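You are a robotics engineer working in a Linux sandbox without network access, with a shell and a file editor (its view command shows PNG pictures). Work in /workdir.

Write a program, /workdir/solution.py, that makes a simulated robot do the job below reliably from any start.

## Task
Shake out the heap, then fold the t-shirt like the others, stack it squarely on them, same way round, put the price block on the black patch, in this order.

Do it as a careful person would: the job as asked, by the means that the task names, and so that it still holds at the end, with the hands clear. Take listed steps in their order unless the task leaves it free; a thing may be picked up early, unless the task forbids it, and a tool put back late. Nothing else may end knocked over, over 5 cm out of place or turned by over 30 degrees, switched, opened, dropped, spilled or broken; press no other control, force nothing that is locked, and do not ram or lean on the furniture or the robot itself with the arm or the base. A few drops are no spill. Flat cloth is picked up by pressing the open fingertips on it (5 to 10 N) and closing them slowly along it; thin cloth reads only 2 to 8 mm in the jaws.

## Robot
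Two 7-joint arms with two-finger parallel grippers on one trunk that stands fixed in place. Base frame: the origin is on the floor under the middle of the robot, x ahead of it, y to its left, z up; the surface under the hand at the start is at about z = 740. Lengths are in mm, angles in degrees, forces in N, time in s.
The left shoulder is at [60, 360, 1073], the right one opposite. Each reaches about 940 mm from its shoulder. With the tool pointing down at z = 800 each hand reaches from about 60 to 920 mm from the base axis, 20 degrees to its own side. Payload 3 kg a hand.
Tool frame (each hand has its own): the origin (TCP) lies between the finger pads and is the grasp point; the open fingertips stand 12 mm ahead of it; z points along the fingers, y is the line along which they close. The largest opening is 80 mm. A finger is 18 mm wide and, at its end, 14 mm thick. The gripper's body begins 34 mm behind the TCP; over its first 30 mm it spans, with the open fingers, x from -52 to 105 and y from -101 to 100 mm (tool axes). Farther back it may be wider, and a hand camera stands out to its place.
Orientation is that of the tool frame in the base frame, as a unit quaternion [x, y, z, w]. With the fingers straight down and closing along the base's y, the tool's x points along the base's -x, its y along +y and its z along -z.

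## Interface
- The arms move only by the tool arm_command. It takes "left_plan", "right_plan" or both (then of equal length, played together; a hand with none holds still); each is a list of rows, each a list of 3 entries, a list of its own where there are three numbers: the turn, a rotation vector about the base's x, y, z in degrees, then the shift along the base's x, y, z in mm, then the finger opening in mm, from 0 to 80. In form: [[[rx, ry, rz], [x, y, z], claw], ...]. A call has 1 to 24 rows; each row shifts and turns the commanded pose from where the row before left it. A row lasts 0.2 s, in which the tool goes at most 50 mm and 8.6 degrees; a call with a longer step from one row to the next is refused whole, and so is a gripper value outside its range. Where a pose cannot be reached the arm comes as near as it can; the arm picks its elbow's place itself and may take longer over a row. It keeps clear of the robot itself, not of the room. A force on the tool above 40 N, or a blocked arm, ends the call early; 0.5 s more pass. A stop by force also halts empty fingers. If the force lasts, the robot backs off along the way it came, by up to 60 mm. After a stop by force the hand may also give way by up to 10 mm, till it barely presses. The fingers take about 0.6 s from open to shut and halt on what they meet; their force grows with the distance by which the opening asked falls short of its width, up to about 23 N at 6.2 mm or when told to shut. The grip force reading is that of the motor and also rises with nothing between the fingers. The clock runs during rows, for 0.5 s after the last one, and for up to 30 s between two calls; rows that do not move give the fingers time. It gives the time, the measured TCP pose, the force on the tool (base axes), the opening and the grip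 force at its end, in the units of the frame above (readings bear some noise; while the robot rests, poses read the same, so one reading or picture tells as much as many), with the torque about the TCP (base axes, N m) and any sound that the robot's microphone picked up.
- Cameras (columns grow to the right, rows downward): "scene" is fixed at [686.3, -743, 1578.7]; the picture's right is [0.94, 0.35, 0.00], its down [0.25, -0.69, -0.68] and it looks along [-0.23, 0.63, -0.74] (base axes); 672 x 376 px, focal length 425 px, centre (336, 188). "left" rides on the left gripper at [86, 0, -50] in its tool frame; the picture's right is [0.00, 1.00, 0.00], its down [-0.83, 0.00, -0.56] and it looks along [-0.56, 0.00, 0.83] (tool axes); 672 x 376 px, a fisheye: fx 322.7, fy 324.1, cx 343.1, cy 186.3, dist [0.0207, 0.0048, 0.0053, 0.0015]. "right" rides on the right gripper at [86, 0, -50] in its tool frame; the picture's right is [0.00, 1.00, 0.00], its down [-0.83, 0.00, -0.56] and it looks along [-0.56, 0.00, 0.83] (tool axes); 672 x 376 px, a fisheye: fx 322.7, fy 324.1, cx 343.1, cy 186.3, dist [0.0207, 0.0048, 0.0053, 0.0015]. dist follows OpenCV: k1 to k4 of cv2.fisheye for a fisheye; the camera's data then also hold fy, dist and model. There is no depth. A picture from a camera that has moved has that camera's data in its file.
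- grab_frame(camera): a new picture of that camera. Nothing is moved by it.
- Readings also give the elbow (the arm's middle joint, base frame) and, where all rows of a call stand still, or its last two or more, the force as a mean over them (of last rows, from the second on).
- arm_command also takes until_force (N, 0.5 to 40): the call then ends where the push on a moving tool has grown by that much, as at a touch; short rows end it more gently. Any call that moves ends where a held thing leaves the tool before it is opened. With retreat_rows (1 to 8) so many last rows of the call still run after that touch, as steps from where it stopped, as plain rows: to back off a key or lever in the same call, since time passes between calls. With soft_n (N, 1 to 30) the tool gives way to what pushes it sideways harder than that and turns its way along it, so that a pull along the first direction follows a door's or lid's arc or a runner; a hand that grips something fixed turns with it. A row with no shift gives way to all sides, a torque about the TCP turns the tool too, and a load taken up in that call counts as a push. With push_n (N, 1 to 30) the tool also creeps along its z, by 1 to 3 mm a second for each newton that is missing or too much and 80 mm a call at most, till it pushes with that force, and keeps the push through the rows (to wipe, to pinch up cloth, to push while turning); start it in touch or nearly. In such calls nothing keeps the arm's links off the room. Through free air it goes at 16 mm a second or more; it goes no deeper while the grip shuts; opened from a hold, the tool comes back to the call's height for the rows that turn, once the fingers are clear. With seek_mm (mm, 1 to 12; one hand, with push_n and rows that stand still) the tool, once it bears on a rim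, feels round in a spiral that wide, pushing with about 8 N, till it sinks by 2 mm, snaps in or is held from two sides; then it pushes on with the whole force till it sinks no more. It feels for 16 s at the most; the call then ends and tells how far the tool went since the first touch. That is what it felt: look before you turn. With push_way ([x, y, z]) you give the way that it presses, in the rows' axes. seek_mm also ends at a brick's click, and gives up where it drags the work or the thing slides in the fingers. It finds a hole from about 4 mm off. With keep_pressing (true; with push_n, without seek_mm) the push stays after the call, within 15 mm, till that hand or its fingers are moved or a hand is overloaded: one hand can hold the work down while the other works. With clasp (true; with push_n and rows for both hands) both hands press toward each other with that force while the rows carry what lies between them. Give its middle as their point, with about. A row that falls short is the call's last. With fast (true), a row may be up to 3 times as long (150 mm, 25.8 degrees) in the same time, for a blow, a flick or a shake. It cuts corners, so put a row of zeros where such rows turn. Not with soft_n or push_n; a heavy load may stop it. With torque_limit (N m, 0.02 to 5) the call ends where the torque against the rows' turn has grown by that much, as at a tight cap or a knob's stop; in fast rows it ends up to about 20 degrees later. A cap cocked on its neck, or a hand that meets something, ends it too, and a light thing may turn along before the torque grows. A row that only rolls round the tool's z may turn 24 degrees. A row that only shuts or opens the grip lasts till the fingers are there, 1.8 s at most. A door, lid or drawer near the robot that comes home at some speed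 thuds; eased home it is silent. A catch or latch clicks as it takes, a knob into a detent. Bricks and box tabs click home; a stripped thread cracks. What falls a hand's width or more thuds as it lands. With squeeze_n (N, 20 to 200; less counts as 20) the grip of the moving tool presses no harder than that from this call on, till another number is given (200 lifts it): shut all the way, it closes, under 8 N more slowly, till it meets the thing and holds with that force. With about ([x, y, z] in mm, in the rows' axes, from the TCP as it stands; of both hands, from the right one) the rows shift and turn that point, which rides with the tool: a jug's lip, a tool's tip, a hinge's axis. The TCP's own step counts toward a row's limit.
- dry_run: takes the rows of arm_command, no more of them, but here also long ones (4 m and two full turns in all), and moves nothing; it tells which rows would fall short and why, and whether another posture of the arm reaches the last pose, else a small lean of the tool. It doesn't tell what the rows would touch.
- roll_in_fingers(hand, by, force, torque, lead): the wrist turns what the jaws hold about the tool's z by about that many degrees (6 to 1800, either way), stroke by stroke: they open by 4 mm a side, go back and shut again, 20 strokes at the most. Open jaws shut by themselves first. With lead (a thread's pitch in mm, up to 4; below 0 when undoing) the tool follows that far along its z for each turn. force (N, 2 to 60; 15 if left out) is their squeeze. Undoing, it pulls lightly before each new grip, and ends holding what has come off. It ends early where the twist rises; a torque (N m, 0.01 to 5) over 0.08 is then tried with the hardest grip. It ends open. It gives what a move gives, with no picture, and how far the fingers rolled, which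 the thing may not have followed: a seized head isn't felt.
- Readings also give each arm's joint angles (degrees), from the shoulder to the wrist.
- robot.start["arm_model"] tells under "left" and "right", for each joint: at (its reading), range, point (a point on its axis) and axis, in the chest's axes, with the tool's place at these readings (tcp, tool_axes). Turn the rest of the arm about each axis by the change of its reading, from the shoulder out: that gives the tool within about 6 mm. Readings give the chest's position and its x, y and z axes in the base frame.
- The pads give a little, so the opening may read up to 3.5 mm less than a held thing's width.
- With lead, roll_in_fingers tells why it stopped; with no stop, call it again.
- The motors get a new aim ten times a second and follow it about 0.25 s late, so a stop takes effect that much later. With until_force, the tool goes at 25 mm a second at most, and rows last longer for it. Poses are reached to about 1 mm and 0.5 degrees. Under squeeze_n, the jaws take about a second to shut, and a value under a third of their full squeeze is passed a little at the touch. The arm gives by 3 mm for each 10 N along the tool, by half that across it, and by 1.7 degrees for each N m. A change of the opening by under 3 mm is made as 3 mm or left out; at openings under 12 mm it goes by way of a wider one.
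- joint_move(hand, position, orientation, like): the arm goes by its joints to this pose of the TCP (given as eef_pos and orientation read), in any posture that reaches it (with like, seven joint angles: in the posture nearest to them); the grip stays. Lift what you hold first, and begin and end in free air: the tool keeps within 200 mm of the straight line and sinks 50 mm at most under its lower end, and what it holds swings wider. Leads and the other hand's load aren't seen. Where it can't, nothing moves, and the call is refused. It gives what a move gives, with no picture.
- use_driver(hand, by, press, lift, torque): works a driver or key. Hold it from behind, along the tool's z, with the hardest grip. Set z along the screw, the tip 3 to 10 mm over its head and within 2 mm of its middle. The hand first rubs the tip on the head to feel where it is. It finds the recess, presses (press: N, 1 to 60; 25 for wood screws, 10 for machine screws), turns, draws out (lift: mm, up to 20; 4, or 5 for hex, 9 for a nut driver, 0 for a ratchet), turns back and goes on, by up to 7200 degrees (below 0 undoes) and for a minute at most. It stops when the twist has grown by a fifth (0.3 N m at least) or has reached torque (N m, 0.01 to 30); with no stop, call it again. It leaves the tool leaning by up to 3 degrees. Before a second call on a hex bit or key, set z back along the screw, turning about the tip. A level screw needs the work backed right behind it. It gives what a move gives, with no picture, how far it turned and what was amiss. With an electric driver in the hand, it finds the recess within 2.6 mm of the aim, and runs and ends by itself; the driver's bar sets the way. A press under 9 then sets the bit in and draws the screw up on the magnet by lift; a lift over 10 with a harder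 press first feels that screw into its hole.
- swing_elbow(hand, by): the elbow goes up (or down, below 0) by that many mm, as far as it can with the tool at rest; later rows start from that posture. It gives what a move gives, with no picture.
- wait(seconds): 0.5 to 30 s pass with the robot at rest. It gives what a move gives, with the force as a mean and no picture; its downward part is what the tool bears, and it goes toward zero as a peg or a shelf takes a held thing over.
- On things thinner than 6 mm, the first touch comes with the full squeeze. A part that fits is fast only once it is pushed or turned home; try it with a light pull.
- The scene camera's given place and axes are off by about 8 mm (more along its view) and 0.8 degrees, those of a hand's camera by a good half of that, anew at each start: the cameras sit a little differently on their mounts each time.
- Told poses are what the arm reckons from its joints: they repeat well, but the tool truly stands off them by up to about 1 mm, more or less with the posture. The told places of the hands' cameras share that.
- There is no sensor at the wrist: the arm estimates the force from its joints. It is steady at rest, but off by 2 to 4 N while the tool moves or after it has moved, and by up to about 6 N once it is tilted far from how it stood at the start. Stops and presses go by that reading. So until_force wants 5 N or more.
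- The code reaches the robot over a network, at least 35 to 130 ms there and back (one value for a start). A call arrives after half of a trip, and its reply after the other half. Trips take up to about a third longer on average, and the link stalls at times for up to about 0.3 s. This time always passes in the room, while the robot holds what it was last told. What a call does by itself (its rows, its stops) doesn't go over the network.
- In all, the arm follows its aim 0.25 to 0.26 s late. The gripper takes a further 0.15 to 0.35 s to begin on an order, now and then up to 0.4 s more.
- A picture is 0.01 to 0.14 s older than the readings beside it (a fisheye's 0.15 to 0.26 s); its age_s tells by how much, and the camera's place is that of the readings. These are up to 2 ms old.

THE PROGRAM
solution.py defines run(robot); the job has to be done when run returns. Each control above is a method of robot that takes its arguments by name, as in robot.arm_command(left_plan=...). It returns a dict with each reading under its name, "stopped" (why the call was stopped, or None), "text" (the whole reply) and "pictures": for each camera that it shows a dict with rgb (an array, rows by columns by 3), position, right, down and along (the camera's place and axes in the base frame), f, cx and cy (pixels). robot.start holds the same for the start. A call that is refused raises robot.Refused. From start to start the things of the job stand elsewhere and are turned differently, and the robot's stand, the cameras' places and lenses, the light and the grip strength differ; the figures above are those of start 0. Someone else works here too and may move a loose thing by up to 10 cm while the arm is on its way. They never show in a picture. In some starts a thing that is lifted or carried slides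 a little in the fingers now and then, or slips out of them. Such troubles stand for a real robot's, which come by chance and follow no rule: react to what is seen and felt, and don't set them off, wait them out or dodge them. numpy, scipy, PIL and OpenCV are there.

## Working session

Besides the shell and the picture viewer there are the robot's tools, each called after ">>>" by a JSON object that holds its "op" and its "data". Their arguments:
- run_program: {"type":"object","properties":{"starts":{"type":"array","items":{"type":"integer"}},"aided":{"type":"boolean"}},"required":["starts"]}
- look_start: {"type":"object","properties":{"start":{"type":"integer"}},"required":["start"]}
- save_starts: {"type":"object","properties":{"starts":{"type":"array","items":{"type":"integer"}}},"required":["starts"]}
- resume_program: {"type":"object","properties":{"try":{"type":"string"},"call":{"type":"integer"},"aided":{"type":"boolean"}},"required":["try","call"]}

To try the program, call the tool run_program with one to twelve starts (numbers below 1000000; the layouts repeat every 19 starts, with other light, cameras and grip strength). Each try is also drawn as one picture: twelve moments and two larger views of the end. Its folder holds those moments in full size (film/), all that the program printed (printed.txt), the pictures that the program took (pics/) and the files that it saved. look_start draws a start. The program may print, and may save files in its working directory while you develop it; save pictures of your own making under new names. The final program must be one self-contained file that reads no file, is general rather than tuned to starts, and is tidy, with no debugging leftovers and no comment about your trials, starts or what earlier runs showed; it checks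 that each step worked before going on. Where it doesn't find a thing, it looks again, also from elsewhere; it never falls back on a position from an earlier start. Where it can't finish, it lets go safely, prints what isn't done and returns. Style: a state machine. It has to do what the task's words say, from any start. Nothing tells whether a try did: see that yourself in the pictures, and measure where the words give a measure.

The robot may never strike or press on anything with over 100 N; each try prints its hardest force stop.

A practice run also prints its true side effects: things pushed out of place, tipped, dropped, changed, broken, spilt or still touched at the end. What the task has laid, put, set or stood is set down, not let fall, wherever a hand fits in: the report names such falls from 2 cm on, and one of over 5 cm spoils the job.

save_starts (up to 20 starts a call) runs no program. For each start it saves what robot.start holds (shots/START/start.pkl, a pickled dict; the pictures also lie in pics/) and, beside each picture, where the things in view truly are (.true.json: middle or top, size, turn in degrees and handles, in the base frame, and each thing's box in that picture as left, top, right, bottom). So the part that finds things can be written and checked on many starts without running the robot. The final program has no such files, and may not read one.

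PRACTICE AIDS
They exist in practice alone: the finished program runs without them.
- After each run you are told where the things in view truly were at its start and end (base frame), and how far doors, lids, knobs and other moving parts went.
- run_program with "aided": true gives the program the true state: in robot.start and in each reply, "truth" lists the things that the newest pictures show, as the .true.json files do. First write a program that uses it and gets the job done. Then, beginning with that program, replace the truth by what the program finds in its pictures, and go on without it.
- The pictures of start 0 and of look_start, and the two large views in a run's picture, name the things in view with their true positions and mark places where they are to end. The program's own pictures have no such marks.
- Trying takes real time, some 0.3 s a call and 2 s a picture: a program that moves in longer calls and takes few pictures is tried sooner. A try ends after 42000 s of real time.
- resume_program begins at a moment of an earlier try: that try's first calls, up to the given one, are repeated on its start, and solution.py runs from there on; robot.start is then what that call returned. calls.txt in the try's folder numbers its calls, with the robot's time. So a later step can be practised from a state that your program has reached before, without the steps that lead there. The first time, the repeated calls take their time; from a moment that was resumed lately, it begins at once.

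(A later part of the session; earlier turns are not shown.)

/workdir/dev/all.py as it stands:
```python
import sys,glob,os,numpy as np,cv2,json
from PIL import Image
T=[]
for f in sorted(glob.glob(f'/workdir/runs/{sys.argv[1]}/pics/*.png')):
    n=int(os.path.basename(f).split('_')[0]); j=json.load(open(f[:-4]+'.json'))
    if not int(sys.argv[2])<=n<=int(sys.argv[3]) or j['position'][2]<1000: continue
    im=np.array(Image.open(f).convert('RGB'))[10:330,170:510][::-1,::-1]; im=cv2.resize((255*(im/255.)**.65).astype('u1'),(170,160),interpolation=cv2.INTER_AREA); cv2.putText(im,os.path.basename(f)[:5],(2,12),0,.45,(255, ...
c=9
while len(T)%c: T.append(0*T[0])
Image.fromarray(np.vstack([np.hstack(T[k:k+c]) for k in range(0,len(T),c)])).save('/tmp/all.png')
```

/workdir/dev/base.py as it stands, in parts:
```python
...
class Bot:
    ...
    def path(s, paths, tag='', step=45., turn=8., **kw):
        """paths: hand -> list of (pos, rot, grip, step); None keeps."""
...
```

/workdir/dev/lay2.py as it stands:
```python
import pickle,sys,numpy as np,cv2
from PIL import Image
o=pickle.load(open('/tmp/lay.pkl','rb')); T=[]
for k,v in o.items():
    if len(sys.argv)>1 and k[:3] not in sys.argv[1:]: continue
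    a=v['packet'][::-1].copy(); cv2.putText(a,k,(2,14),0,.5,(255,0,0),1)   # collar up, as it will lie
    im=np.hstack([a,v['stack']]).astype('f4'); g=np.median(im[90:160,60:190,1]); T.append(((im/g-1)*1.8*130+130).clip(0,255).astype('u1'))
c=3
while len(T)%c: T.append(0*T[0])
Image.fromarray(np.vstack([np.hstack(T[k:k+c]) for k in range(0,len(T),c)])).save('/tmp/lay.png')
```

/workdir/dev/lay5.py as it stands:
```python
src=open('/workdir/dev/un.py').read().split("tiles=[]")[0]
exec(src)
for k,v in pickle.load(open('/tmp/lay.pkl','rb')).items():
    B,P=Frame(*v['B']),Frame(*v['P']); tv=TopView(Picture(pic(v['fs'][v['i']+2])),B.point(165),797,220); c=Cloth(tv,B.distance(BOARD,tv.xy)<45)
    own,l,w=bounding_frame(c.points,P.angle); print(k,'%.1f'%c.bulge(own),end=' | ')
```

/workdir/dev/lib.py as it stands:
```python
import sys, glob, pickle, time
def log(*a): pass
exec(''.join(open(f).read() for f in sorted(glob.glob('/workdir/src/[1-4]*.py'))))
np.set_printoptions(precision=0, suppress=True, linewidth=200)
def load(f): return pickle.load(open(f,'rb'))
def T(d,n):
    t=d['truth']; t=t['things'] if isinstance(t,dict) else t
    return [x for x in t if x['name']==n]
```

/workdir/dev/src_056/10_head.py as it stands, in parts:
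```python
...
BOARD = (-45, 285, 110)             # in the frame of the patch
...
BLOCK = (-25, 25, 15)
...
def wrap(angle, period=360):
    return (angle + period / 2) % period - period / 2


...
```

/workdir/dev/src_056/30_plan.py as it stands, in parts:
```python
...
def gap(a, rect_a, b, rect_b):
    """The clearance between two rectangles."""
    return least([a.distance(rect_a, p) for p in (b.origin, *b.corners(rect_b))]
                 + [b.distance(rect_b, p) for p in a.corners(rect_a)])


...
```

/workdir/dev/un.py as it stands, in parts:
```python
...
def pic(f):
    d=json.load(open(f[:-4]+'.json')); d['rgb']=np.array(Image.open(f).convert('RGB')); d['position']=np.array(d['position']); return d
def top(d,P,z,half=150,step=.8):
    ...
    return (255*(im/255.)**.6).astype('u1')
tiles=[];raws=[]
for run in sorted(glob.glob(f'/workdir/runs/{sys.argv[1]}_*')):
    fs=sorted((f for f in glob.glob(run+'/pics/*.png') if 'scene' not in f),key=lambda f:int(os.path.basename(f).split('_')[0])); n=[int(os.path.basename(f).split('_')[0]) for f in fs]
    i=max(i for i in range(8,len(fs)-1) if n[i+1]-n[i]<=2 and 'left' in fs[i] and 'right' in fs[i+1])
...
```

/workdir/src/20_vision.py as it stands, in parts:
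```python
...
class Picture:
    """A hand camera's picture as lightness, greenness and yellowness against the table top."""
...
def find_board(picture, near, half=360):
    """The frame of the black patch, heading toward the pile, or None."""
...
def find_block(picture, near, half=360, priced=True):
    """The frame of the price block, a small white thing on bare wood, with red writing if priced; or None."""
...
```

>>> {"op": "run_program", "data": {"starts": [242,246,250,251,252,253,254,255,256,257,258,259]}}

```text
start 242: the program ran to its end; ended at 328 s after 230 calls; force stops 0; side effects: none; picture: runs/058_start242/film.png
truly, at the start (base frame, mm): green t-shirt middle [763.0, 183.0, 775.0], its own corners (two of the hem, then the upper outer ends) [[663.0, 185.0, 742.0], [748.0, 150.0, 741.0], [817.0, 97.0, 741.0], [753.0, 286.0, 741.0]], the middle of its top edge [867.0, 198.0, 748.0], 23% lying open; price block middle [294.0, -251.0, 755.0], turned -108.0 degrees; black patch top [360.0, -447.0, 754.0], turned -94.0 degrees; folded green t-shirt middle [524.0, -461.0, 782.0], turned -93.0 degrees; folded green t-shirt middle [530.0, -457.0, 762.0], turned -95.0 degrees; pine display board middle [479.0, -455.0, 747.0], turned -94.0 degrees
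truly, at the end (base frame, mm): green t-shirt middle [530.0, -467.0, 805.0], its own corners (two of the hem, then the upper outer ends) [[621.0, -419.0, 799.0], [598.0, -531.0, 800.0], [568.0, -527.0, 806.0], [537.0, -433.0, 807.0]], the middle of its top edge [632.0, -472.0, 788.0], 30% lying open; price block middle [363.0, -447.0, 769.0], turned -94.0 degrees; black patch top [364.0, -448.0, 754.0], turned -93.0 degrees; folded green t-shirt middle [528.0, -462.0, 782.0], turned -92.0 degrees; folded green t-shirt middle [534.0, -457.0, 762.0], turned -95.0 degrees; pine display board middle [484.0, -455.0, 747.0], turned -93.0 degrees
Done

start 246: the program ran to its end; ended at 1559 s after 1115 calls; force stops 0; side effects: none; picture: runs/058_start246/film.png
truly, at the start (base frame, mm): green t-shirt middle [644.0, 549.0, 775.0], its own corners (two of the hem, then the upper outer ends) [[594.0, 463.0, 742.0], [665.0, 520.0, 741.0], [745.0, 555.0, 741.0], [549.0, 590.0, 741.0]], the middle of its top edge [681.0, 647.0, 748.0], 23% lying open; price block middle [629.0, -55.0, 755.0], turned -34.0 degrees; black patch top [764.0, -170.0, 754.0], turned -49.0 degrees
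truly, at the end (base frame, mm): green t-shirt middle [889.0, -52.0, 804.0], its own corners (two of the hem, then the upper outer ends) [[903.0, 27.0, 801.0], [989.0, -34.0, 797.0], [911.0, -11.0, 800.0], [898.0, -51.0, 803.0]], the middle of its top edge [958.0, 32.0, 787.0], 31% lying open; price block middle [767.0, -164.0, 769.0], turned 45.0 degrees; black patch top [767.0, -164.0, 754.0], turned -47.0 degrees; desk lamp middle [736.0, -651.0, 1088.0], turned -135.0 degrees; desk lamp switch middle [754.0, -735.0, 882.0], slid to -0.0 (shut 0.0, open 2.0); pine display board middle [855.0, -82.0, 747.0], turned -47.0 degrees; top left craft chest drawer middle [656.0, -700.0, 693.0], slid to 0.0 (shut 0.0, open 343.0); folded green t-shirt middle [890.0, -55.0, 782.0], turned -46.0 degrees
truly, parts that move: desk lamp switch slides from 0 (shut) to 2 (open) mm: -0 at the start, -0 to -0 on the way, -0 at the end; top left craft chest drawer slides from 0 (shut) to 343 (open) mm: 0 at the start, 0 to 0 on the way, 0 at the end
shake_out: a hand did not get to its place
shake_out: a hand did not get to its place
Folded 3 times, the shirt is left 2 mm less neat than aimed for
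Done

start 250: the program ran to its end; ended at 402 s after 333 calls; force stops 0; side effects: none; picture: runs/058_start250/film.png
truly, at the start (base frame, mm): green t-shirt middle [660.0, 389.0, 775.0], its own corners (two of the hem, then the upper outer ends) [[617.0, 299.0, 742.0], [683.0, 362.0, 741.0], [760.0, 403.0, 741.0], [562.0, 423.0, 741.0]], the middle of its top edge [689.0, 490.0, 748.0], 23% lying open; price block middle [616.0, -195.0, 755.0], turned -60.0 degrees; black patch top [835.0, -304.0, 754.0], turned -35.0 degrees; pine display board middle [904.0, -206.0, 747.0], turned -35.0 degrees
truly, at the end (base frame, mm): green t-shirt middle [907.0, -153.0, 806.0], its own corners (two of the hem, then the upper outer ends) [[881.0, -47.0, 799.0], [977.0, -104.0, 800.0], [951.0, -144.0, 804.0], [882.0, -124.0, 809.0]], the middle of its top edge [952.0, -64.0, 794.0], 29% lying open; price block middle [820.0, -293.0, 769.0], turned -28.0 degrees; black patch top [826.0, -291.0, 754.0], turned -28.0 degrees; pine display board middle [881.0, -185.0, 747.0], turned -28.0 degrees; folded green t-shirt middle [907.0, -146.0, 782.0], turned -26.0 degrees; folded green t-shirt middle [901.0, -137.0, 762.0], turned -29.0 degrees
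Done

start 251: the program ran to its end; ended at 1229 s after 965 calls; force stops 0; side effects: none; picture: runs/058_start251/film.png
truly, at the start (base frame, mm): green t-shirt middle [679.0, 406.0, 775.0], its own corners (two of the hem, then the upper outer ends) [[628.0, 319.0, 742.0], [700.0, 376.0, 741.0], [780.0, 411.0, 741.0], [583.0, 447.0, 741.0]], the middle of its top edge [716.0, 504.0, 748.0], 22% lying open; price block middle [648.0, -203.0, 755.0], turned -49.0 degrees; black patch top [805.0, -335.0, 754.0], turned -39.0 degrees
truly, at the end (base frame, mm): green t-shirt middle [914.0, -204.0, 805.0], its own corners (two of the hem, then the upper outer ends) [[921.0, -118.0, 800.0], [1000.0, -178.0, 801.0], [963.0, -202.0, 809.0], [896.0, -166.0, 800.0]], the middle of its top edge [986.0, -128.0, 790.0], 32% lying open; price block middle [804.0, -328.0, 769.0], turned -39.0 degrees; black patch top [808.0, -327.0, 754.0], turned -39.0 degrees; pine display board middle [884.0, -233.0, 747.0], turned -39.0 degrees; folded green t-shirt middle [914.0, -202.0, 782.0], turned -38.0 degrees; folded green t-shirt middle [912.0, -191.0, 762.0], turned -40.0 degrees
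Done

start 252: the program ran to its end; ended at 377 s after 299 calls; force stops 0; side effects: none; picture: runs/058_start252/film.png
truly, at the start (base frame, mm): green t-shirt middle [683.0, 422.0, 775.0], its own corners (two of the hem, then the upper outer ends) [[608.0, 356.0, 742.0], [693.0, 387.0, 741.0], [781.0, 395.0, 741.0], [605.0, 491.0, 741.0]], the middle of its top edge [749.0, 503.0, 748.0], 22% lying open; price block middle [653.0, -217.0, 755.0], turned -40.0 degrees; black patch top [831.0, -316.0, 754.0], turned -41.0 degrees; folded green t-shirt middle [942.0, -193.0, 782.0], turned -39.0 degrees; pine display board middle [910.0, -225.0, 747.0], turned -41.0 degrees; folded green t-shirt middle [940.0, -184.0, 762.0], turned -42.0 degrees
truly, at the end (base frame, mm): green t-shirt middle [933.0, -195.0, 804.0], its own corners (two of the hem, then the upper outer ends) [[952.0, -101.0, 801.0], [1015.0, -152.0, 803.0], [983.0, -206.0, 801.0], [946.0, -191.0, 811.0]], the middle of its top edge [989.0, -113.0, 794.0], 30% lying open; price block middle [831.0, -311.0, 769.0], turned -39.0 degrees; black patch top [833.0, -310.0, 754.0], turned -39.0 degrees; pine display board middle [909.0, -217.0, 747.0], turned -39.0 degrees; folded green t-shirt middle [940.0, -185.0, 782.0], turned -38.0 degrees; folded green t-shirt middle [937.0, -174.0, 762.0], turned -40.0 degrees
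Done

start 253: the program ran to its end; ended at 306 s after 230 calls; force stops 0; side effects: none; picture: runs/058_start253/film.png
truly, at the start (base frame, mm): green t-shirt middle [795.0, 184.0, 775.0], its own corners (two of the hem, then the upper outer ends) [[695.0, 177.0, 742.0], [782.0, 150.0, 741.0], [856.0, 103.0, 741.0], [776.0, 286.0, 741.0]], the middle of its top edge [897.0, 208.0, 748.0], 22% lying open; price block middle [303.0, -232.0, 755.0], turned -89.0 degrees; black patch top [342.0, -414.0, 754.0], turned -96.0 degrees; folded green t-shirt middle [505.0, -435.0, 782.0], turned -95.0 degrees; folded green t-shirt middle [511.0, -431.0, 762.0], turned -97.0 degrees; pine display board middle [461.0, -427.0, 747.0], turned -96.0 degrees
truly, at the end (base frame, mm): green t-shirt middle [503.0, -436.0, 804.0], its own corners (two of the hem, then the upper outer ends) [[592.0, -397.0, 800.0], [584.0, -493.0, 804.0], [531.0, -415.0, 797.0], [519.0, -464.0, 803.0]], the middle of its top edge [604.0, -452.0, 794.0], 30% lying open; price block middle [345.0, -413.0, 769.0], turned -97.0 degrees; black patch top [348.0, -415.0, 754.0], turned -96.0 degrees; folded green t-shirt middle [511.0, -437.0, 782.0], turned -95.0 degrees; folded green t-shirt middle [516.0, -432.0, 762.0], turned -98.0 degrees; pine display board middle [467.0, -428.0, 747.0], turned -96.0 degrees
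Done

start 254: the program ran to its end; ended at 315 s after 236 calls; force stops 0; side effects: none; picture: runs/058_start254/film.png
truly, at the start (base frame, mm): green t-shirt middle [718.0, 173.0, 775.0], its own corners (two of the hem, then the upper outer ends) [[619.0, 163.0, 742.0], [707.0, 139.0, 741.0], [782.0, 95.0, 741.0], [695.0, 274.0, 741.0]], the middle of its top edge [819.0, 202.0, 748.0], 23% lying open; price block middle [366.0, -252.0, 755.0], turned -103.0 degrees; black patch top [405.0, -427.0, 754.0], turned -96.0 degrees; folded green t-shirt middle [568.0, -448.0, 782.0], turned -95.0 degrees; folded green t-shirt middle [574.0, -444.0, 762.0], turned -97.0 degrees; pine display board middle [524.0, -440.0, 747.0], turned -96.0 degrees
truly, at the end (base frame, mm): green t-shirt middle [571.0, -449.0, 806.0], its own corners (two of the hem, then the upper outer ends) [[662.0, -387.0, 801.0], [650.0, -486.0, 801.0], [572.0, -496.0, 814.0], [584.0, -457.0, 807.0]], the middle of its top edge [671.0, -459.0, 793.0], 29% lying open; price block middle [407.0, -428.0, 769.0], turned -96.0 degrees; black patch top [411.0, -428.0, 754.0], turned -97.0 degrees; folded green t-shirt middle [574.0, -451.0, 782.0], turned -95.0 degrees; folded green t-shirt middle [579.0, -447.0, 762.0], turned -98.0 degrees; pine display board middle [530.0, -442.0, 747.0], turned -97.0 degrees
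Done

start 255: the program ran to its end; ended at 320 s after 255 calls; force stops 0; side effects: none; picture: runs/058_start255/film.png
truly, at the start (base frame, mm): green t-shirt middle [678.0, 419.0, 775.0], its own corners (two of the hem, then the upper outer ends) [[634.0, 330.0, 742.0], [701.0, 391.0, 741.0], [779.0, 432.0, 741.0], [580.0, 454.0, 741.0]], the middle of its top edge [708.0, 520.0, 748.0], 23% lying open; price block middle [631.0, -215.0, 755.0], turned -20.0 degrees; black patch top [800.0, -281.0, 754.0], turned -54.0 degrees
truly, at the end (base frame, mm): green t-shirt middle [929.0, -182.0, 806.0], its own corners (two of the hem, then the upper outer ends) [[965.0, -96.0, 798.0], [1023.0, -208.0, 803.0], [986.0, -190.0, 815.0], [921.0, -139.0, 812.0]], the middle of its top edge [1012.0, -122.0, 794.0], 29% lying open; price block middle [793.0, -276.0, 769.0], turned -54.0 degrees; black patch top [797.0, -274.0, 754.0], turned -53.0 degrees; pine display board middle [893.0, -202.0, 747.0], turned -53.0 degrees; folded green t-shirt middle [932.0, -179.0, 782.0], turned -52.0 degrees; folded green t-shirt middle [932.0, -172.0, 762.0], turned -55.0 degrees
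Done

start 256: the program ran to its end; ended at 349 s after 283 calls; force stops 0; side effects: none; picture: runs/058_start256/film.png
truly, at the start (base frame, mm): green t-shirt middle [602.0, 368.0, 775.0], its own corners (two of the hem, then the upper outer ends) [[552.0, 282.0, 742.0], [623.0, 339.0, 741.0], [703.0, 374.0, 741.0], [506.0, 409.0, 741.0]], the middle of its top edge [638.0, 467.0, 748.0], 23% lying open; price block middle [621.0, -187.0, 755.0], turned -49.0 degrees; black patch top [825.0, -307.0, 754.0], turned -43.0 degrees; folded green t-shirt middle [940.0, -189.0, 782.0], turned -42.0 degrees; pine display board middle [907.0, -219.0, 747.0], turned -43.0 degrees; folded green t-shirt middle [941.0, -181.0, 762.0], turned -44.0 degrees
truly, at the end (base frame, mm): green t-shirt middle [925.0, -176.0, 804.0], its own corners (two of the hem, then the upper outer ends) [[924.0, -76.0, 800.0], [1012.0, -139.0, 800.0], [976.0, -169.0, 803.0], [955.0, -181.0, 811.0]], the middle of its top edge [990.0, -93.0, 794.0], 30% lying open; price block middle [814.0, -301.0, 769.0], turned -39.0 degrees; black patch top [821.0, -296.0, 754.0], turned -39.0 degrees; pine display board middle [896.0, -202.0, 747.0], turned -39.0 degrees; folded green t-shirt middle [927.0, -169.0, 782.0], turned -37.0 degrees; folded green t-shirt middle [924.0, -159.0, 762.0], turned -40.0 degrees
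Done

start 257: the program ran to its end; ended at 371 s after 313 calls; force stops 0; side effects: none; picture: runs/058_start257/film.png
truly, at the start (base frame, mm): green t-shirt middle [646.0, 500.0, 775.0], its own corners (two of the hem, then the upper outer ends) [[610.0, 407.0, 742.0], [672.0, 474.0, 741.0], [745.0, 522.0, 741.0], [545.0, 526.0, 741.0]], the middle of its top edge [667.0, 603.0, 748.0], 22% lying open; price block middle [633.0, -149.0, 755.0], turned -56.0 degrees; black patch top [810.0, -255.0, 754.0], turned -41.0 degrees
truly, at the end (base frame, mm): green t-shirt middle [921.0, -120.0, 805.0], its own corners (two of the hem, then the upper outer ends) [[928.0, -22.0, 797.0], [995.0, -88.0, 802.0], [971.0, -120.0, 809.0], [925.0, -102.0, 807.0]], the middle of its top edge [979.0, -35.0, 792.0], 30% lying open; price block middle [810.0, -247.0, 769.0], turned -38.0 degrees; black patch top [814.0, -245.0, 754.0], turned -38.0 degrees; pine display board middle [888.0, -150.0, 747.0], turned -38.0 degrees; folded green t-shirt middle [918.0, -116.0, 782.0], turned -37.0 degrees; desk lamp middle [736.0, -722.0, 1088.0], turned -135.0 degrees; folded green t-shirt middle [916.0, -106.0, 762.0], turned -39.0 degrees
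place_block: something is in the way of the fingers
Done

start 258: the program ran to its end; ended at 487 s after 347 calls; force stops 0; side effects: none; picture: runs/058_start258/film.png
truly, at the start (base frame, mm): green t-shirt middle [747.0, 156.0, 775.0], its own corners (two of the hem, then the upper outer ends) [[647.0, 149.0, 742.0], [734.0, 122.0, 741.0], [808.0, 75.0, 741.0], [728.0, 258.0, 741.0]], the middle of its top edge [849.0, 179.0, 748.0], 22% lying open; price block middle [296.0, -247.0, 755.0], turned -76.0 degrees; black patch top [383.0, -473.0, 754.0], turned -84.0 degrees; folded green t-shirt middle [548.0, -461.0, 782.0], turned -83.0 degrees; folded green t-shirt middle [553.0, -452.0, 762.0], turned -86.0 degrees; pine display board middle [503.0, -461.0, 747.0], turned -84.0 degrees
truly, at the end (base frame, mm): green t-shirt middle [544.0, -468.0, 805.0], its own corners (two of the hem, then the upper outer ends) [[639.0, -413.0, 799.0], [621.0, -500.0, 802.0], [574.0, -526.0, 812.0], [560.0, -484.0, 819.0]], the middle of its top edge [643.0, -460.0, 794.0], 28% lying open; price block middle [385.0, -473.0, 769.0], turned -84.0 degrees; black patch top [386.0, -472.0, 754.0], turned -84.0 degrees; folded green t-shirt middle [551.0, -458.0, 782.0], turned -82.0 degrees; folded green t-shirt middle [556.0, -449.0, 762.0], turned -85.0 degrees; pine display board middle [506.0, -459.0, 747.0], turned -84.0 degrees
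Done

start 259: the program ran to its end; ended at 1005 s after 700 calls; force stops 0; side effects: none; picture: runs/058_start259/film.png
truly, at the start (base frame, mm): green t-shirt middle [708.0, 174.0, 775.0], its own corners (two of the hem, then the upper outer ends) [[609.0, 186.0, 742.0], [689.0, 143.0, 741.0], [753.0, 83.0, 741.0], [708.0, 278.0, 741.0]], the middle of its top edge [813.0, 179.0, 748.0], 22% lying open; price block middle [370.0, -248.0, 755.0], turned -96.0 degrees; black patch top [404.0, -445.0, 754.0], turned -94.0 degrees; folded green t-shirt middle [568.0, -460.0, 782.0], turned -93.0 degrees; folded green t-shirt middle [574.0, -455.0, 762.0], turned -95.0 degrees; pine display board middle [523.0, -453.0, 747.0], turned -94.0 degrees
truly, at the end (base frame, mm): green t-shirt middle [567.0, -460.0, 806.0], its own corners (two of the hem, then the upper outer ends) [[652.0, -404.0, 799.0], [622.0, -519.0, 803.0], [595.0, -465.0, 797.0], [606.0, -407.0, 804.0]], the middle of its top edge [672.0, -469.0, 794.0], 30% lying open; price block middle [410.0, -446.0, 769.0], turned -93.0 degrees; black patch top [410.0, -445.0, 754.0], turned -93.0 degrees; folded green t-shirt middle [575.0, -458.0, 782.0], turned -92.0 degrees; folded green t-shirt middle [580.0, -453.0, 762.0], turned -94.0 degrees; pine display board middle [530.0, -451.0, 747.0], turned -93.0 degrees
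Folded 3 times, the shirt is left 2 mm less neat than aimed for
Done
```

```bash
cd /workdir && python3 dev/un.py 058; cp /tmp/lay.pkl /tmp/lay_old.pkl; python3 dev/lay.py 058; python3 dev/lay5.py; python3 dev/lay2.py
```

```text
242 218_right.png pile 190 174 stack from [ -97. -102.] to [114.  92.] neck [97. -5.] print [-45.   1.] pile print [-52.  -4.]
246 1111_right.png pile 188 171 stack from [-100.  -96.] to [119. 104.] neck [94. 17.] print [-44.  -6.] pile print [-55.  -3.]
250 273_right.png pile 183 167 stack from [-97. -90.] to [95. 96.] neck [82.  1.] print [-55.  -1.] pile print [-53.  -3.]
251 953_right.png pile 188 172 stack from [-98. -97.] to [103.  98.] neck [91. -2.] print [-47.   5.] pile print [-55.  -2.]
252 262_right.png pile 188 171 stack from [-100.  -92.] to [100. 103.] neck [83.  5.] print [-61.   6.] pile print [-54.  -3.]
253 216_right.png pile 187 171 stack from [-101.  -96.] to [103.  97.] neck [88. -5.] print [-56.   3.] pile print [-52.  -3.]
254 221_right.png pile 184 170 stack from [-92. -91.] to [101.  97.] neck [87.  2.] print [-49.   1.] pile print [-52.  -2.]
255 242_right.png pile 185 168 stack from [-96. -90.] to [102.  90.] neck [89. -2.] print [-48.   7.] pile print [-54.  -2.]
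256 245_right.png pile 193 174 stack from [-99. -97.] to [107. 101.] neck [94. -6.] print [-52.  -3.] pile print [-56.  -3.]
257 244_right.png pile 186 170 stack from [-98. -94.] to [102.  97.] neck [89. -0.] print [-47.   3.] pile print [-54.  -2.]
258 342_right.png pile 192 176 stack from [-109. -104.] to [109.  91.] neck [ 90. -14.] print [-54.   5.] pile print [-53.  -4.]
259 711_right.png pile 184 169 stack from [-100.  -98.] to [103.  93.] neck [89. -4.] print [-47.  -1.] pile print [-51.  -4.]
242.206 turn -3.4 W 194 L [89 90 91 92 92 94 94 94 95 95 96 96 96 97 96 96 94 92] R [93 94 94 93 92 92 92 92 93 94 95 97 97 97 95 92 90 87]
246.269 turn  0.3 W 207 L [ 95  95  92  93  94  95  96  97  98 100 101 102 103 103 104 104 103 102] R [ 88  88  87  85  85  87  89  92  95  99 100 101 104 104 103  98  73  71]
246.635 turn  0.9 W 196 L [94 93 91 91 91 91 91 91 92 93 94 95 96 97 98 98 97 88] R [82 82 82 82 81 82 83 84 85 87 88 90 92 95 98 98 91 82]
246.1099 turn  1.1 W 199 L [ 97  97  98  98  98  98  98  99 100 100 100  99  98  96  93  89  85  80] R [ 99  99  99  99  99  97  97  97  97  98  98  98  99 100 100  99  98  94]
250.262 turn -0.8 W 186 L [78 80 80 80 80 81 82 84 86 88 90 93 93 93 93 86 85 84] R [87 87 87 87 88 89 89 90 90 91 92 92 92 93 93 92 92 90]
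251.247 turn  1.0 W 199 L [ 89  89  92  94  95  96  96  97  97  97  98  99 100 100  98  93  91  89] R [ 95  95  95  95  95  93  93  94  96  99 100  98  98  98  95  91  88  85]
251.574 turn -1.5 W 199 L [100 100  99  99  98  98  98  98  98  98  98  99  99 100 100  99  96  94] R [ 99  99  99 100 100  99  99  99  98  99  99  99  99  97  94  93  92  89]
251.942 turn -2.3 W 194 L [91 91 91 90 90 89 89 90 91 93 95 97 97 97 95 91 90 89] R [94 96 97 97 97 97 97 97 97 97 97 97 97 97 97 97 97 96]
252.251 turn  0.6 W 194 L [94 94 93 95 96 96 96 97 97 97 97 97 97 97 96 95 91 76] R [97 97 95 93 94 95 96 96 96 97 97 96 97 97 97 96 95 95]
253.205 turn  0.5 W 192 L [96 96 95 95 94 94 94 94 94 95 95 95 96 96 95 94 92 88] R [91 92 92 91 91 92 93 93 94 96 96 96 95 95 95 95 93 93]
254.210 turn -0.7 W 188 L [86 86 85 85 86 87 88 89 90 91 93 94 94 94 92 91 88 68] R [88 85 84 83 83 84 85 87 89 91 93 94 94 94 94 94 92 87]
255.231 turn -2.7 W 180 L [84 84 82 82 82 83 85 86 86 86 87 88 89 90 90 89 88 87] R [87 87 89 89 89 89 88 88 88 88 89 89 90 90 89 88 85 84]
256.233 turn  1.2 W 196 L [98 98 94 94 93 93 92 93 94 96 97 98 98 98 96 95 89 86] R [98 98 98 98 97 96 96 96 96 97 97 97 96 96 96 96 93 92]
257.233 turn -1.2 W 191 L [89 89 87 88 89 90 90 91 91 92 93 94 95 96 96 95 93 91] R [93 95 96 96 94 94 94 94 95 95 95 96 96 96 95 94 93 91]
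258.331 turn -3.5 W 189 L [92 92 91 90 90 89 90 91 91 92 93 94 94 94 94 94 92 91] R [94 92 91 91 90 91 91 92 92 92 92 92 92 94 94 94 87 85]
259.207 turn -4.0 W 188 L [90 90 90 90 92 92 92 92 92 94 94 94 93 94 94 93 89 72] R [94 93 92 91 89 87 89 90 92 92 91 93 94 94 93 80 76 74]
259.432 turn  0.6 W 201 L [100 100  98  97  97  95  96  97  97  98 100 100 100 100  99  98  96  93] R [100 100  98  97  95  95  95  95  95  95  94  95  95  95  94  93  92  88]
259.701 turn -1.7 W 192 L [83 83 83 83 84 85 86 87 89 90 91 92 94 96 96 95 82 81] R [95 95 95 95 95 94 94 95 95 96 96 96 95 94 93 93 92 89]
242.206 6.3 | 246.269 27.7 | 246.635 11.6 | 246.1099 10.8 | 250.262 9.9 | 251.247 9.3 | 251.574 5.2 | 251.942 7.4 | 252.251 5.8 | 253.205 3.7 | 254.210 6.0 | 255.231 5.0 | 256.233 7.7 | 257.233 3.6 | 258.331 7.2 | 259.207 15.5 | 259.432 4.5 | 259.701 12.3 | 
```

View /tmp/stacks.png

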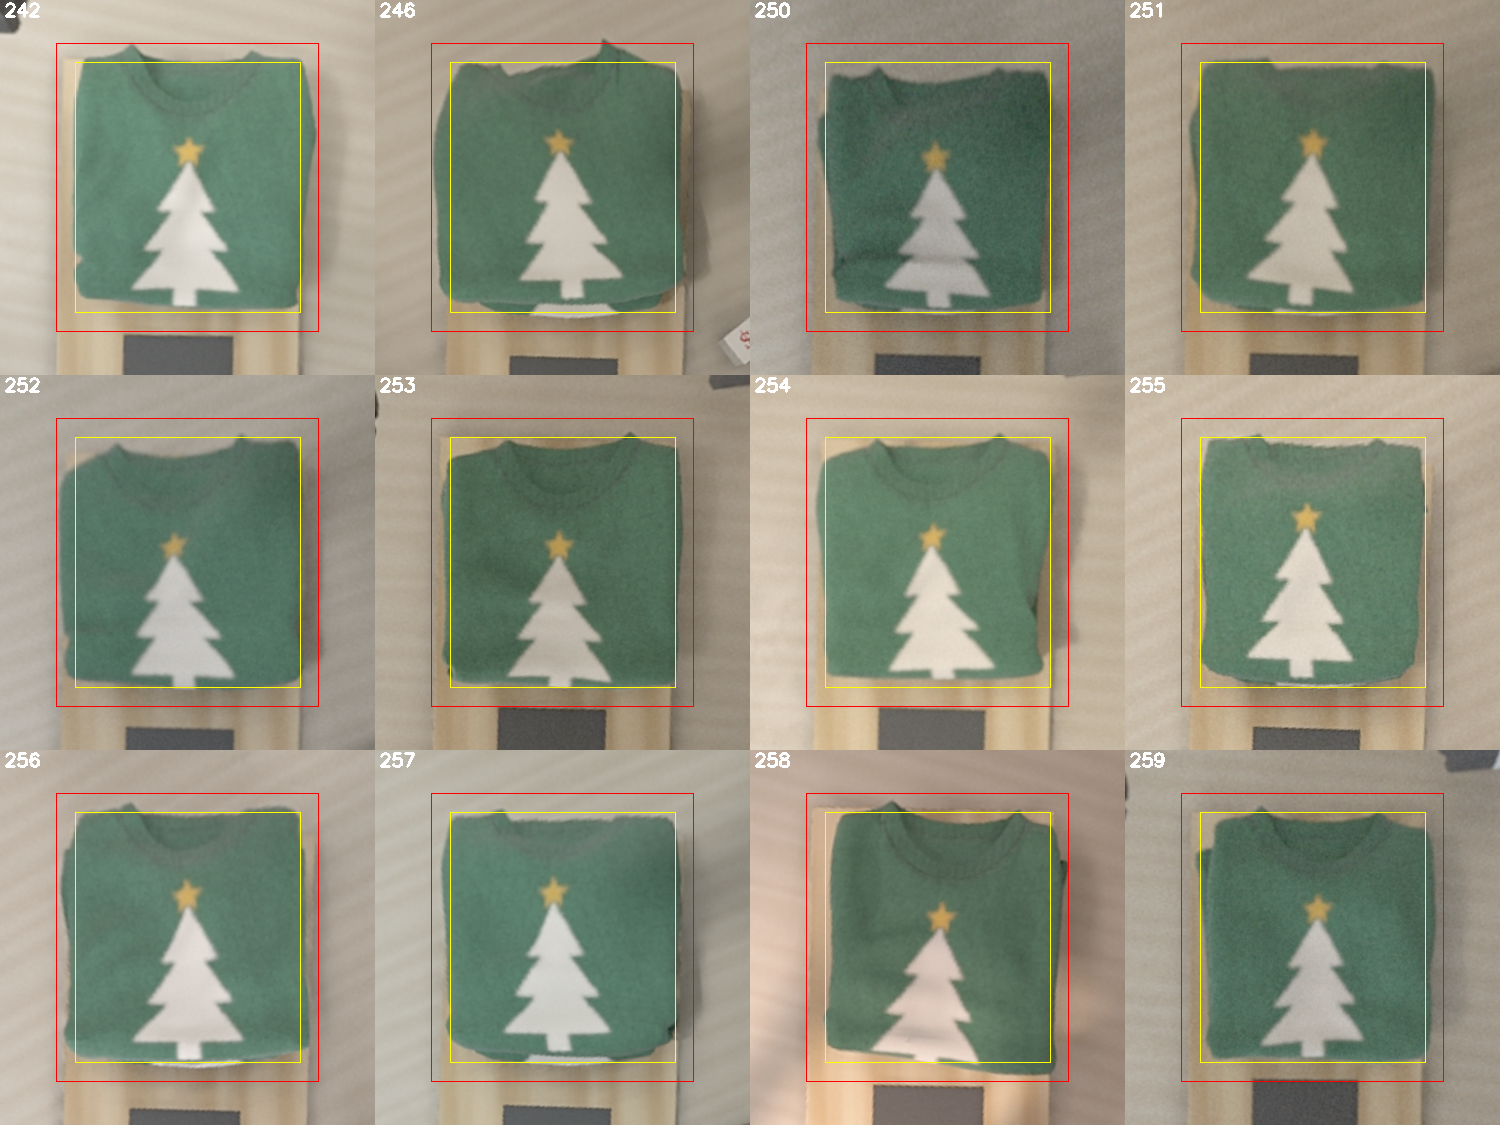

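View /tmp/lay.png

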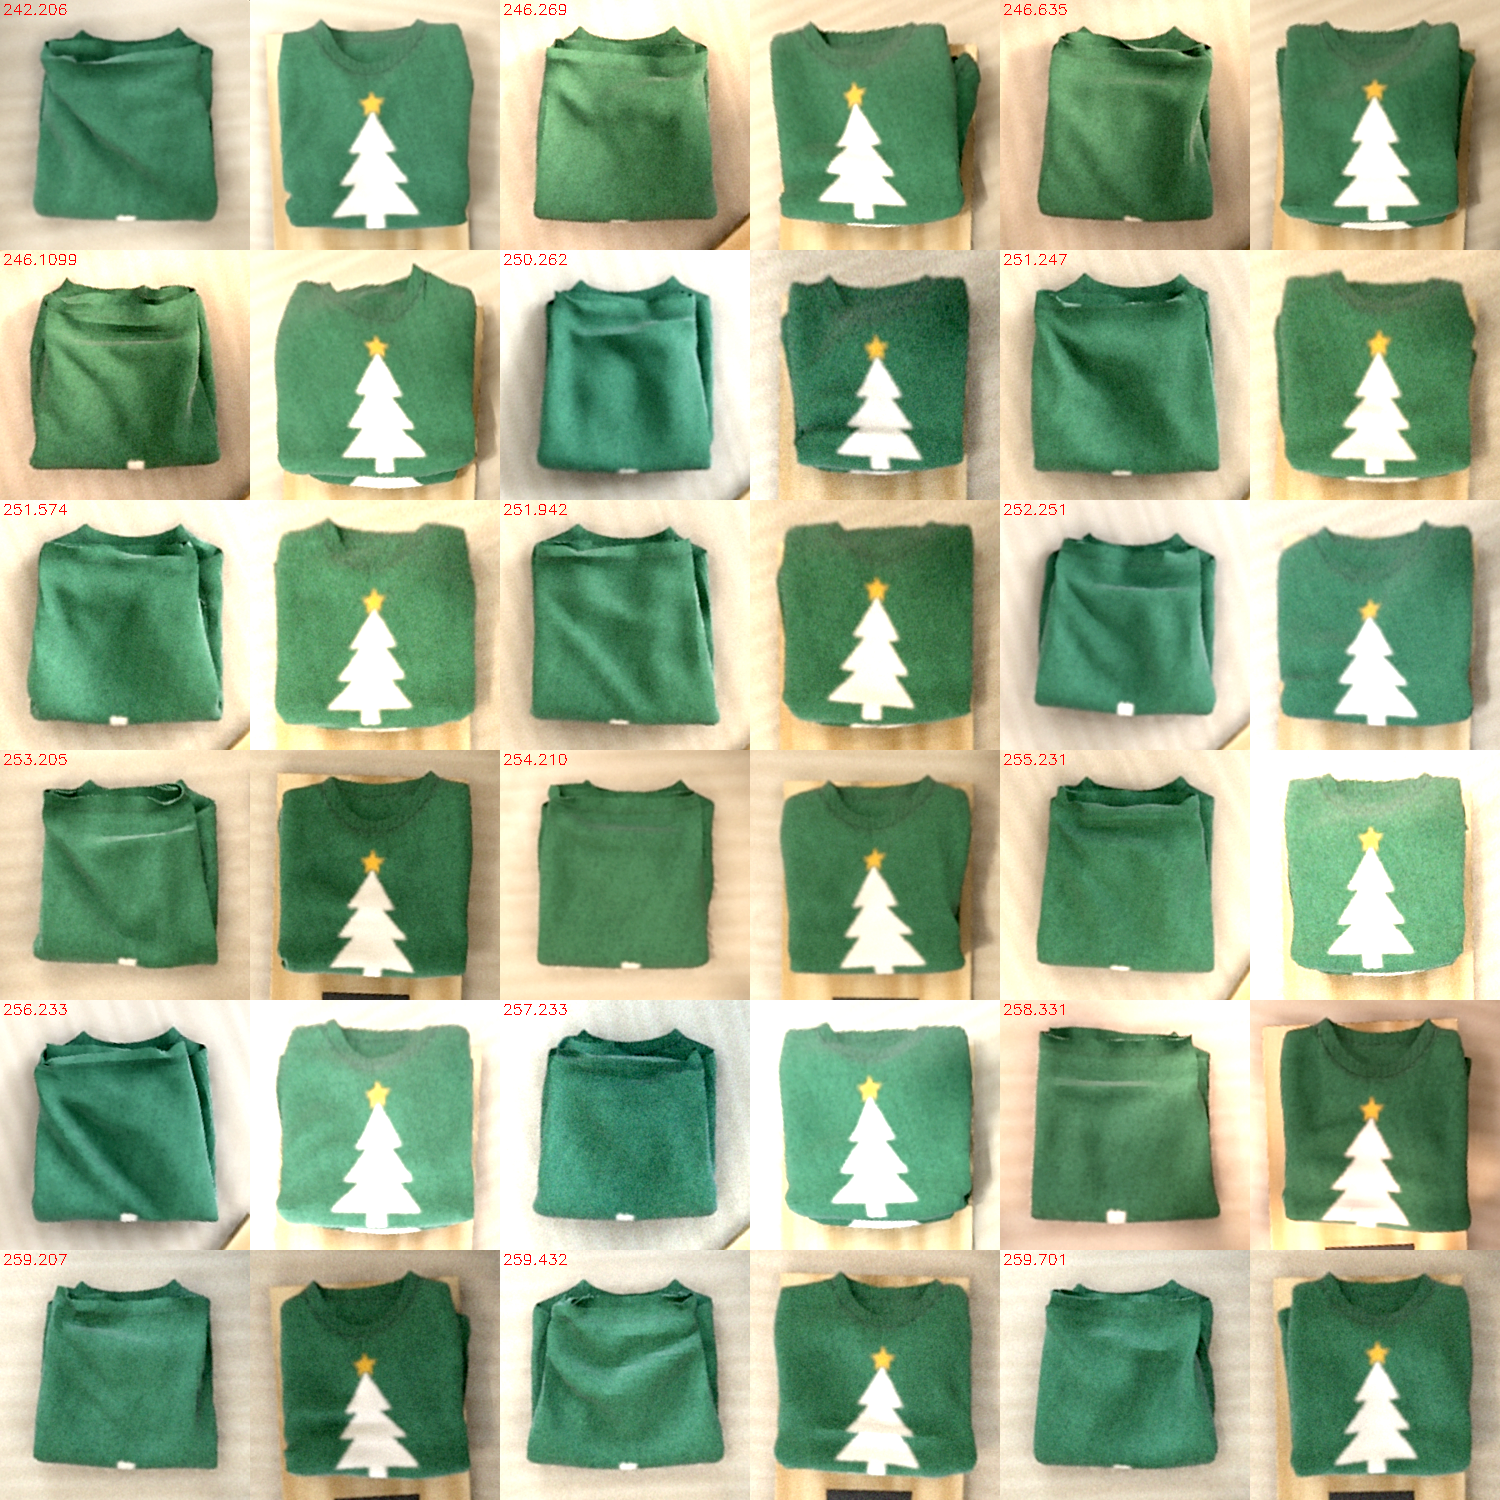

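View /tmp/ends.png

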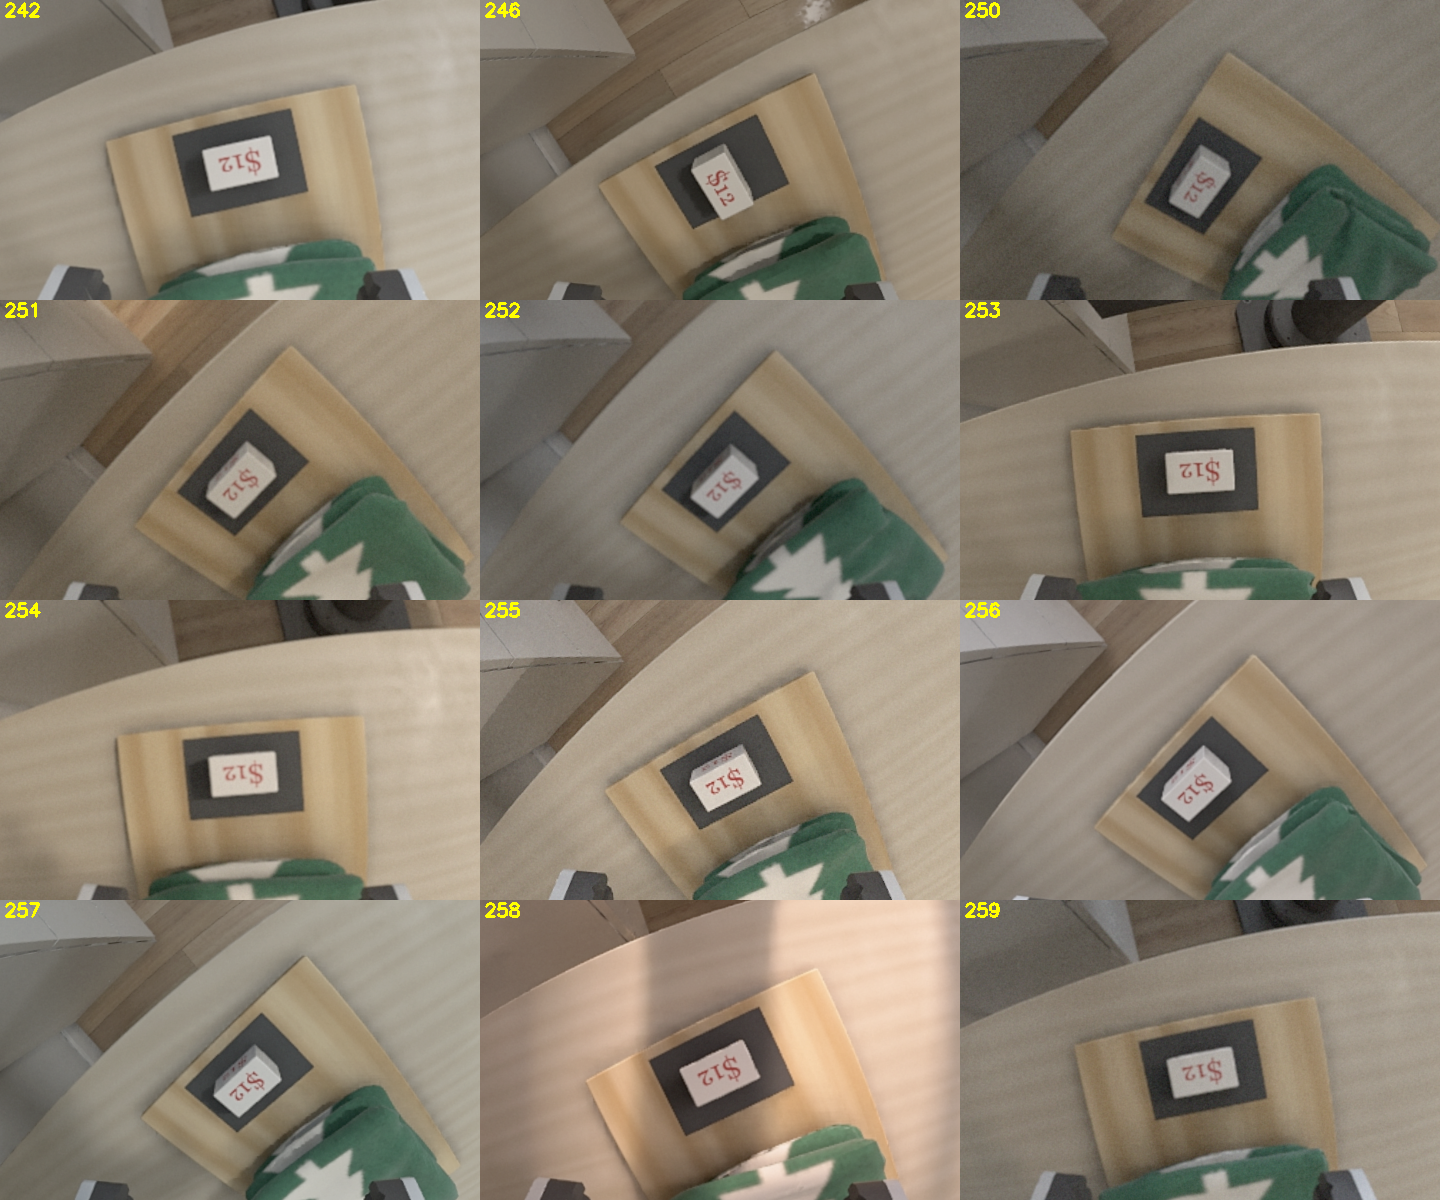

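```bash
cd /workdir && cat > /tmp/blk.py <<'E'
src=open('/workdir/dev/un.py').read().split("tiles=[]")[0]
exec(src)
T=[]
for s,near in ((246,(629,-55)),(257,(633,-149))):
    run=f'/workdir/runs/058_start{s}'
    fs=sorted((f for f in glob.glob(run+'/pics/*.png') if 'scene' not in f),key=lambda f:int(os.path.basename(f).split('_')[0]))
    for f in fs:
        d=pic(f)
        if 'right' in f and d['position'][2]<1135:
            p=Picture(d); b=find_block(p,np.array(near,float),200); B=find_board(p,d['position'][:2]+(60,0))
            if b: print(s,os.path.basename(f),'z%.0f'%d['position'][2],'block',b.origin,round(wrap(b.angle,180)),'board',B and (B.origin,round(B.angle),round(float(gap(B,BOARD,b,BLOCK)))))
    for f in fs[-6:]:
        r=cv2.resize((255*(pic(f)['rgb']/255.)**.7).astype('u1'),(504,282)); cv2.putText(r,f'{s} '+os.path.basename(f),(4,16),0,.6,(255,255,0),2); T.append(r)
Image.fromarray(np.vstack([np.hstack(T[k:k+3]) for k in range(0,len(T),3)])).save('/tmp/blk.png')
E
python3 /tmp/blk.py; python3 dev/all.py 058_start246 690 1110
```

```text
246 012_right.png z1120 block [630. -58.] -34 board (array([ 764., -172.]), 41, 36)
246 031_right.png z1089 block [630. -57.] -34 board None
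246 202_right.png z1120 block [629. -58.] -34 board (array([ 764., -172.]), 41, 36)
246 206_right.png z1019 block [630. -57.] -34 board None
246 209_right.png z1120 block [629. -59.] -34 board (array([ 764., -172.]), 41, 36)
246 228_right.png z1119 block [627. -56.] -34 board (array([728.,  24.]), 27, 56)
246 252_right.png z1120 block [627. -57.] -34 board (array([550.,  99.]), 16, 32)
246 284_right.png z1120 block [628. -57.] -34 board (array([551.,  99.]), 16, 33)
246 301_right.png z1119 block [627. -58.] -34 board (array([549.,  98.]), 16, 32)
246 309_right.png z1121 block [628. -57.] -34 board (array([626., 163.]), 14, 76)
246 343_right.png z1120 block [628. -59.] -34 board (array([ 767., -163.]), 45, 34)
246 359_right.png z1090 block [628. -56.] -35 board None
246 448_right.png z1089 block [628. -57.] -34 board None
246 576_right.png z1019 block [629. -57.] -34 board None
246 579_right.png z1120 block [630. -58.] -34 board (array([ 768., -163.]), 45, 35)
246 586_right.png z1120 block [630. -58.] -34 board (array([ 798., -136.]), 45, 41)
246 597_right.png z1120 block [627. -57.] -34 board (array([716.,  13.]), 28, 42)
246 620_right.png z1121 block [627. -57.] -34 board (array([518.,  95.]), 17, 38)
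246 623_right.png z1120 block [631. -55.] -34 board (array([523.,  96.]), 17, 37)
246 647_right.png z1120 block [629. -57.] -33 board (array([520.,  95.]), 17, 38)
246 650_right.png z1120 block [625. -58.] -34 board (array([518.,  93.]), 17, 38)
246 666_right.png z1120 block [629. -57.] -34 board (array([520.,  95.]), 17, 38)
246 685_right.png z1121 block [629. -59.] -34 board (array([716.,  36.]), 28, 51)
246 707_right.png z1119 block [629. -58.] -34 board (array([ 773., -163.]), 42, 37)
246 723_right.png z1090 block [629. -57.] -34 board None
246 833_right.png z1089 block [627. -54.] -35 board None
246 864_right.png z1090 block [629. -57.] -34 board None
246 895_right.png z1090 block [628. -56.] -33 board None
246 926_right.png z1090 block [627. -56.] -34 board None
246 1040_right.png z1020 block [629. -56.] -34 board None
246 1043_right.png z1119 block [630. -58.] -34 board (array([ 774., -163.]), 42, 37)
246 1062_right.png z1121 block [627. -58.] -34 board (array([725.,   7.]), 28, 47)
246 1084_right.png z1120 block [627. -58.] -32 board (array([524.,  89.]), 16, 31)
246 1087_right.png z1120 block [630. -54.] -34 board (array([529.,  94.]), 16, 31)
246 1111_right.png z1120 block [628. -57.] -34 board (array([527.,  91.]), 16, 31)
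246 1114_right.png z1119 block [628. -56.] -34 board (array([526.,  91.]), 16, 32)
246 1132_right.png z1121 block [630. -56.] -34 board (array([721.,  39.]), 28, 55)
246 1154_right.png z1120 block [630. -57.] -34 board (array([ 769., -166.]), 43, 36)
246 1157_right.png z1019 block [628. -56.] -34 board None
246 1160_right.png z941 block [627. -56.] -34 board (array([ 767., -164.]), 44, 38)
257 031_right.png z1090 block [ 630. -146.] -54 board None
257 178_right.png z1021 block [ 632. -147.] -56 board None
257 193_right.png z1119 block [ 632. -149.] -56 board (array([749., -99.]), 34, 65)
257 217_right.png z1120 block [ 631. -147.] -56 board (array([579.,  20.]), 16, 36)
257 247_right.png z1121 block [ 629. -147.] -55 board (array([578.,  20.]), 17, 36)
257 259_right.png z1120 block [ 631. -147.] -55 board (array([617.,  57.]), 14, 62)
257 282_right.png z1120 block [ 631. -149.] -55 board (array([714., -50.]), 30, 60)
257 309_right.png z1020 block [ 631. -149.] -55 board None
257 312_right.png z940 block [ 628. -149.] -56 board (array([ 812., -243.]), 52, 64)
257 325_right.png z1020 block [590. -87.] -51 board None
257 328_right.png z1019 block [589. -86.] -50 board None
257 332_right.png z941 block [587. -85.] -47 board (array([ 812., -242.]), 52, 136)
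```

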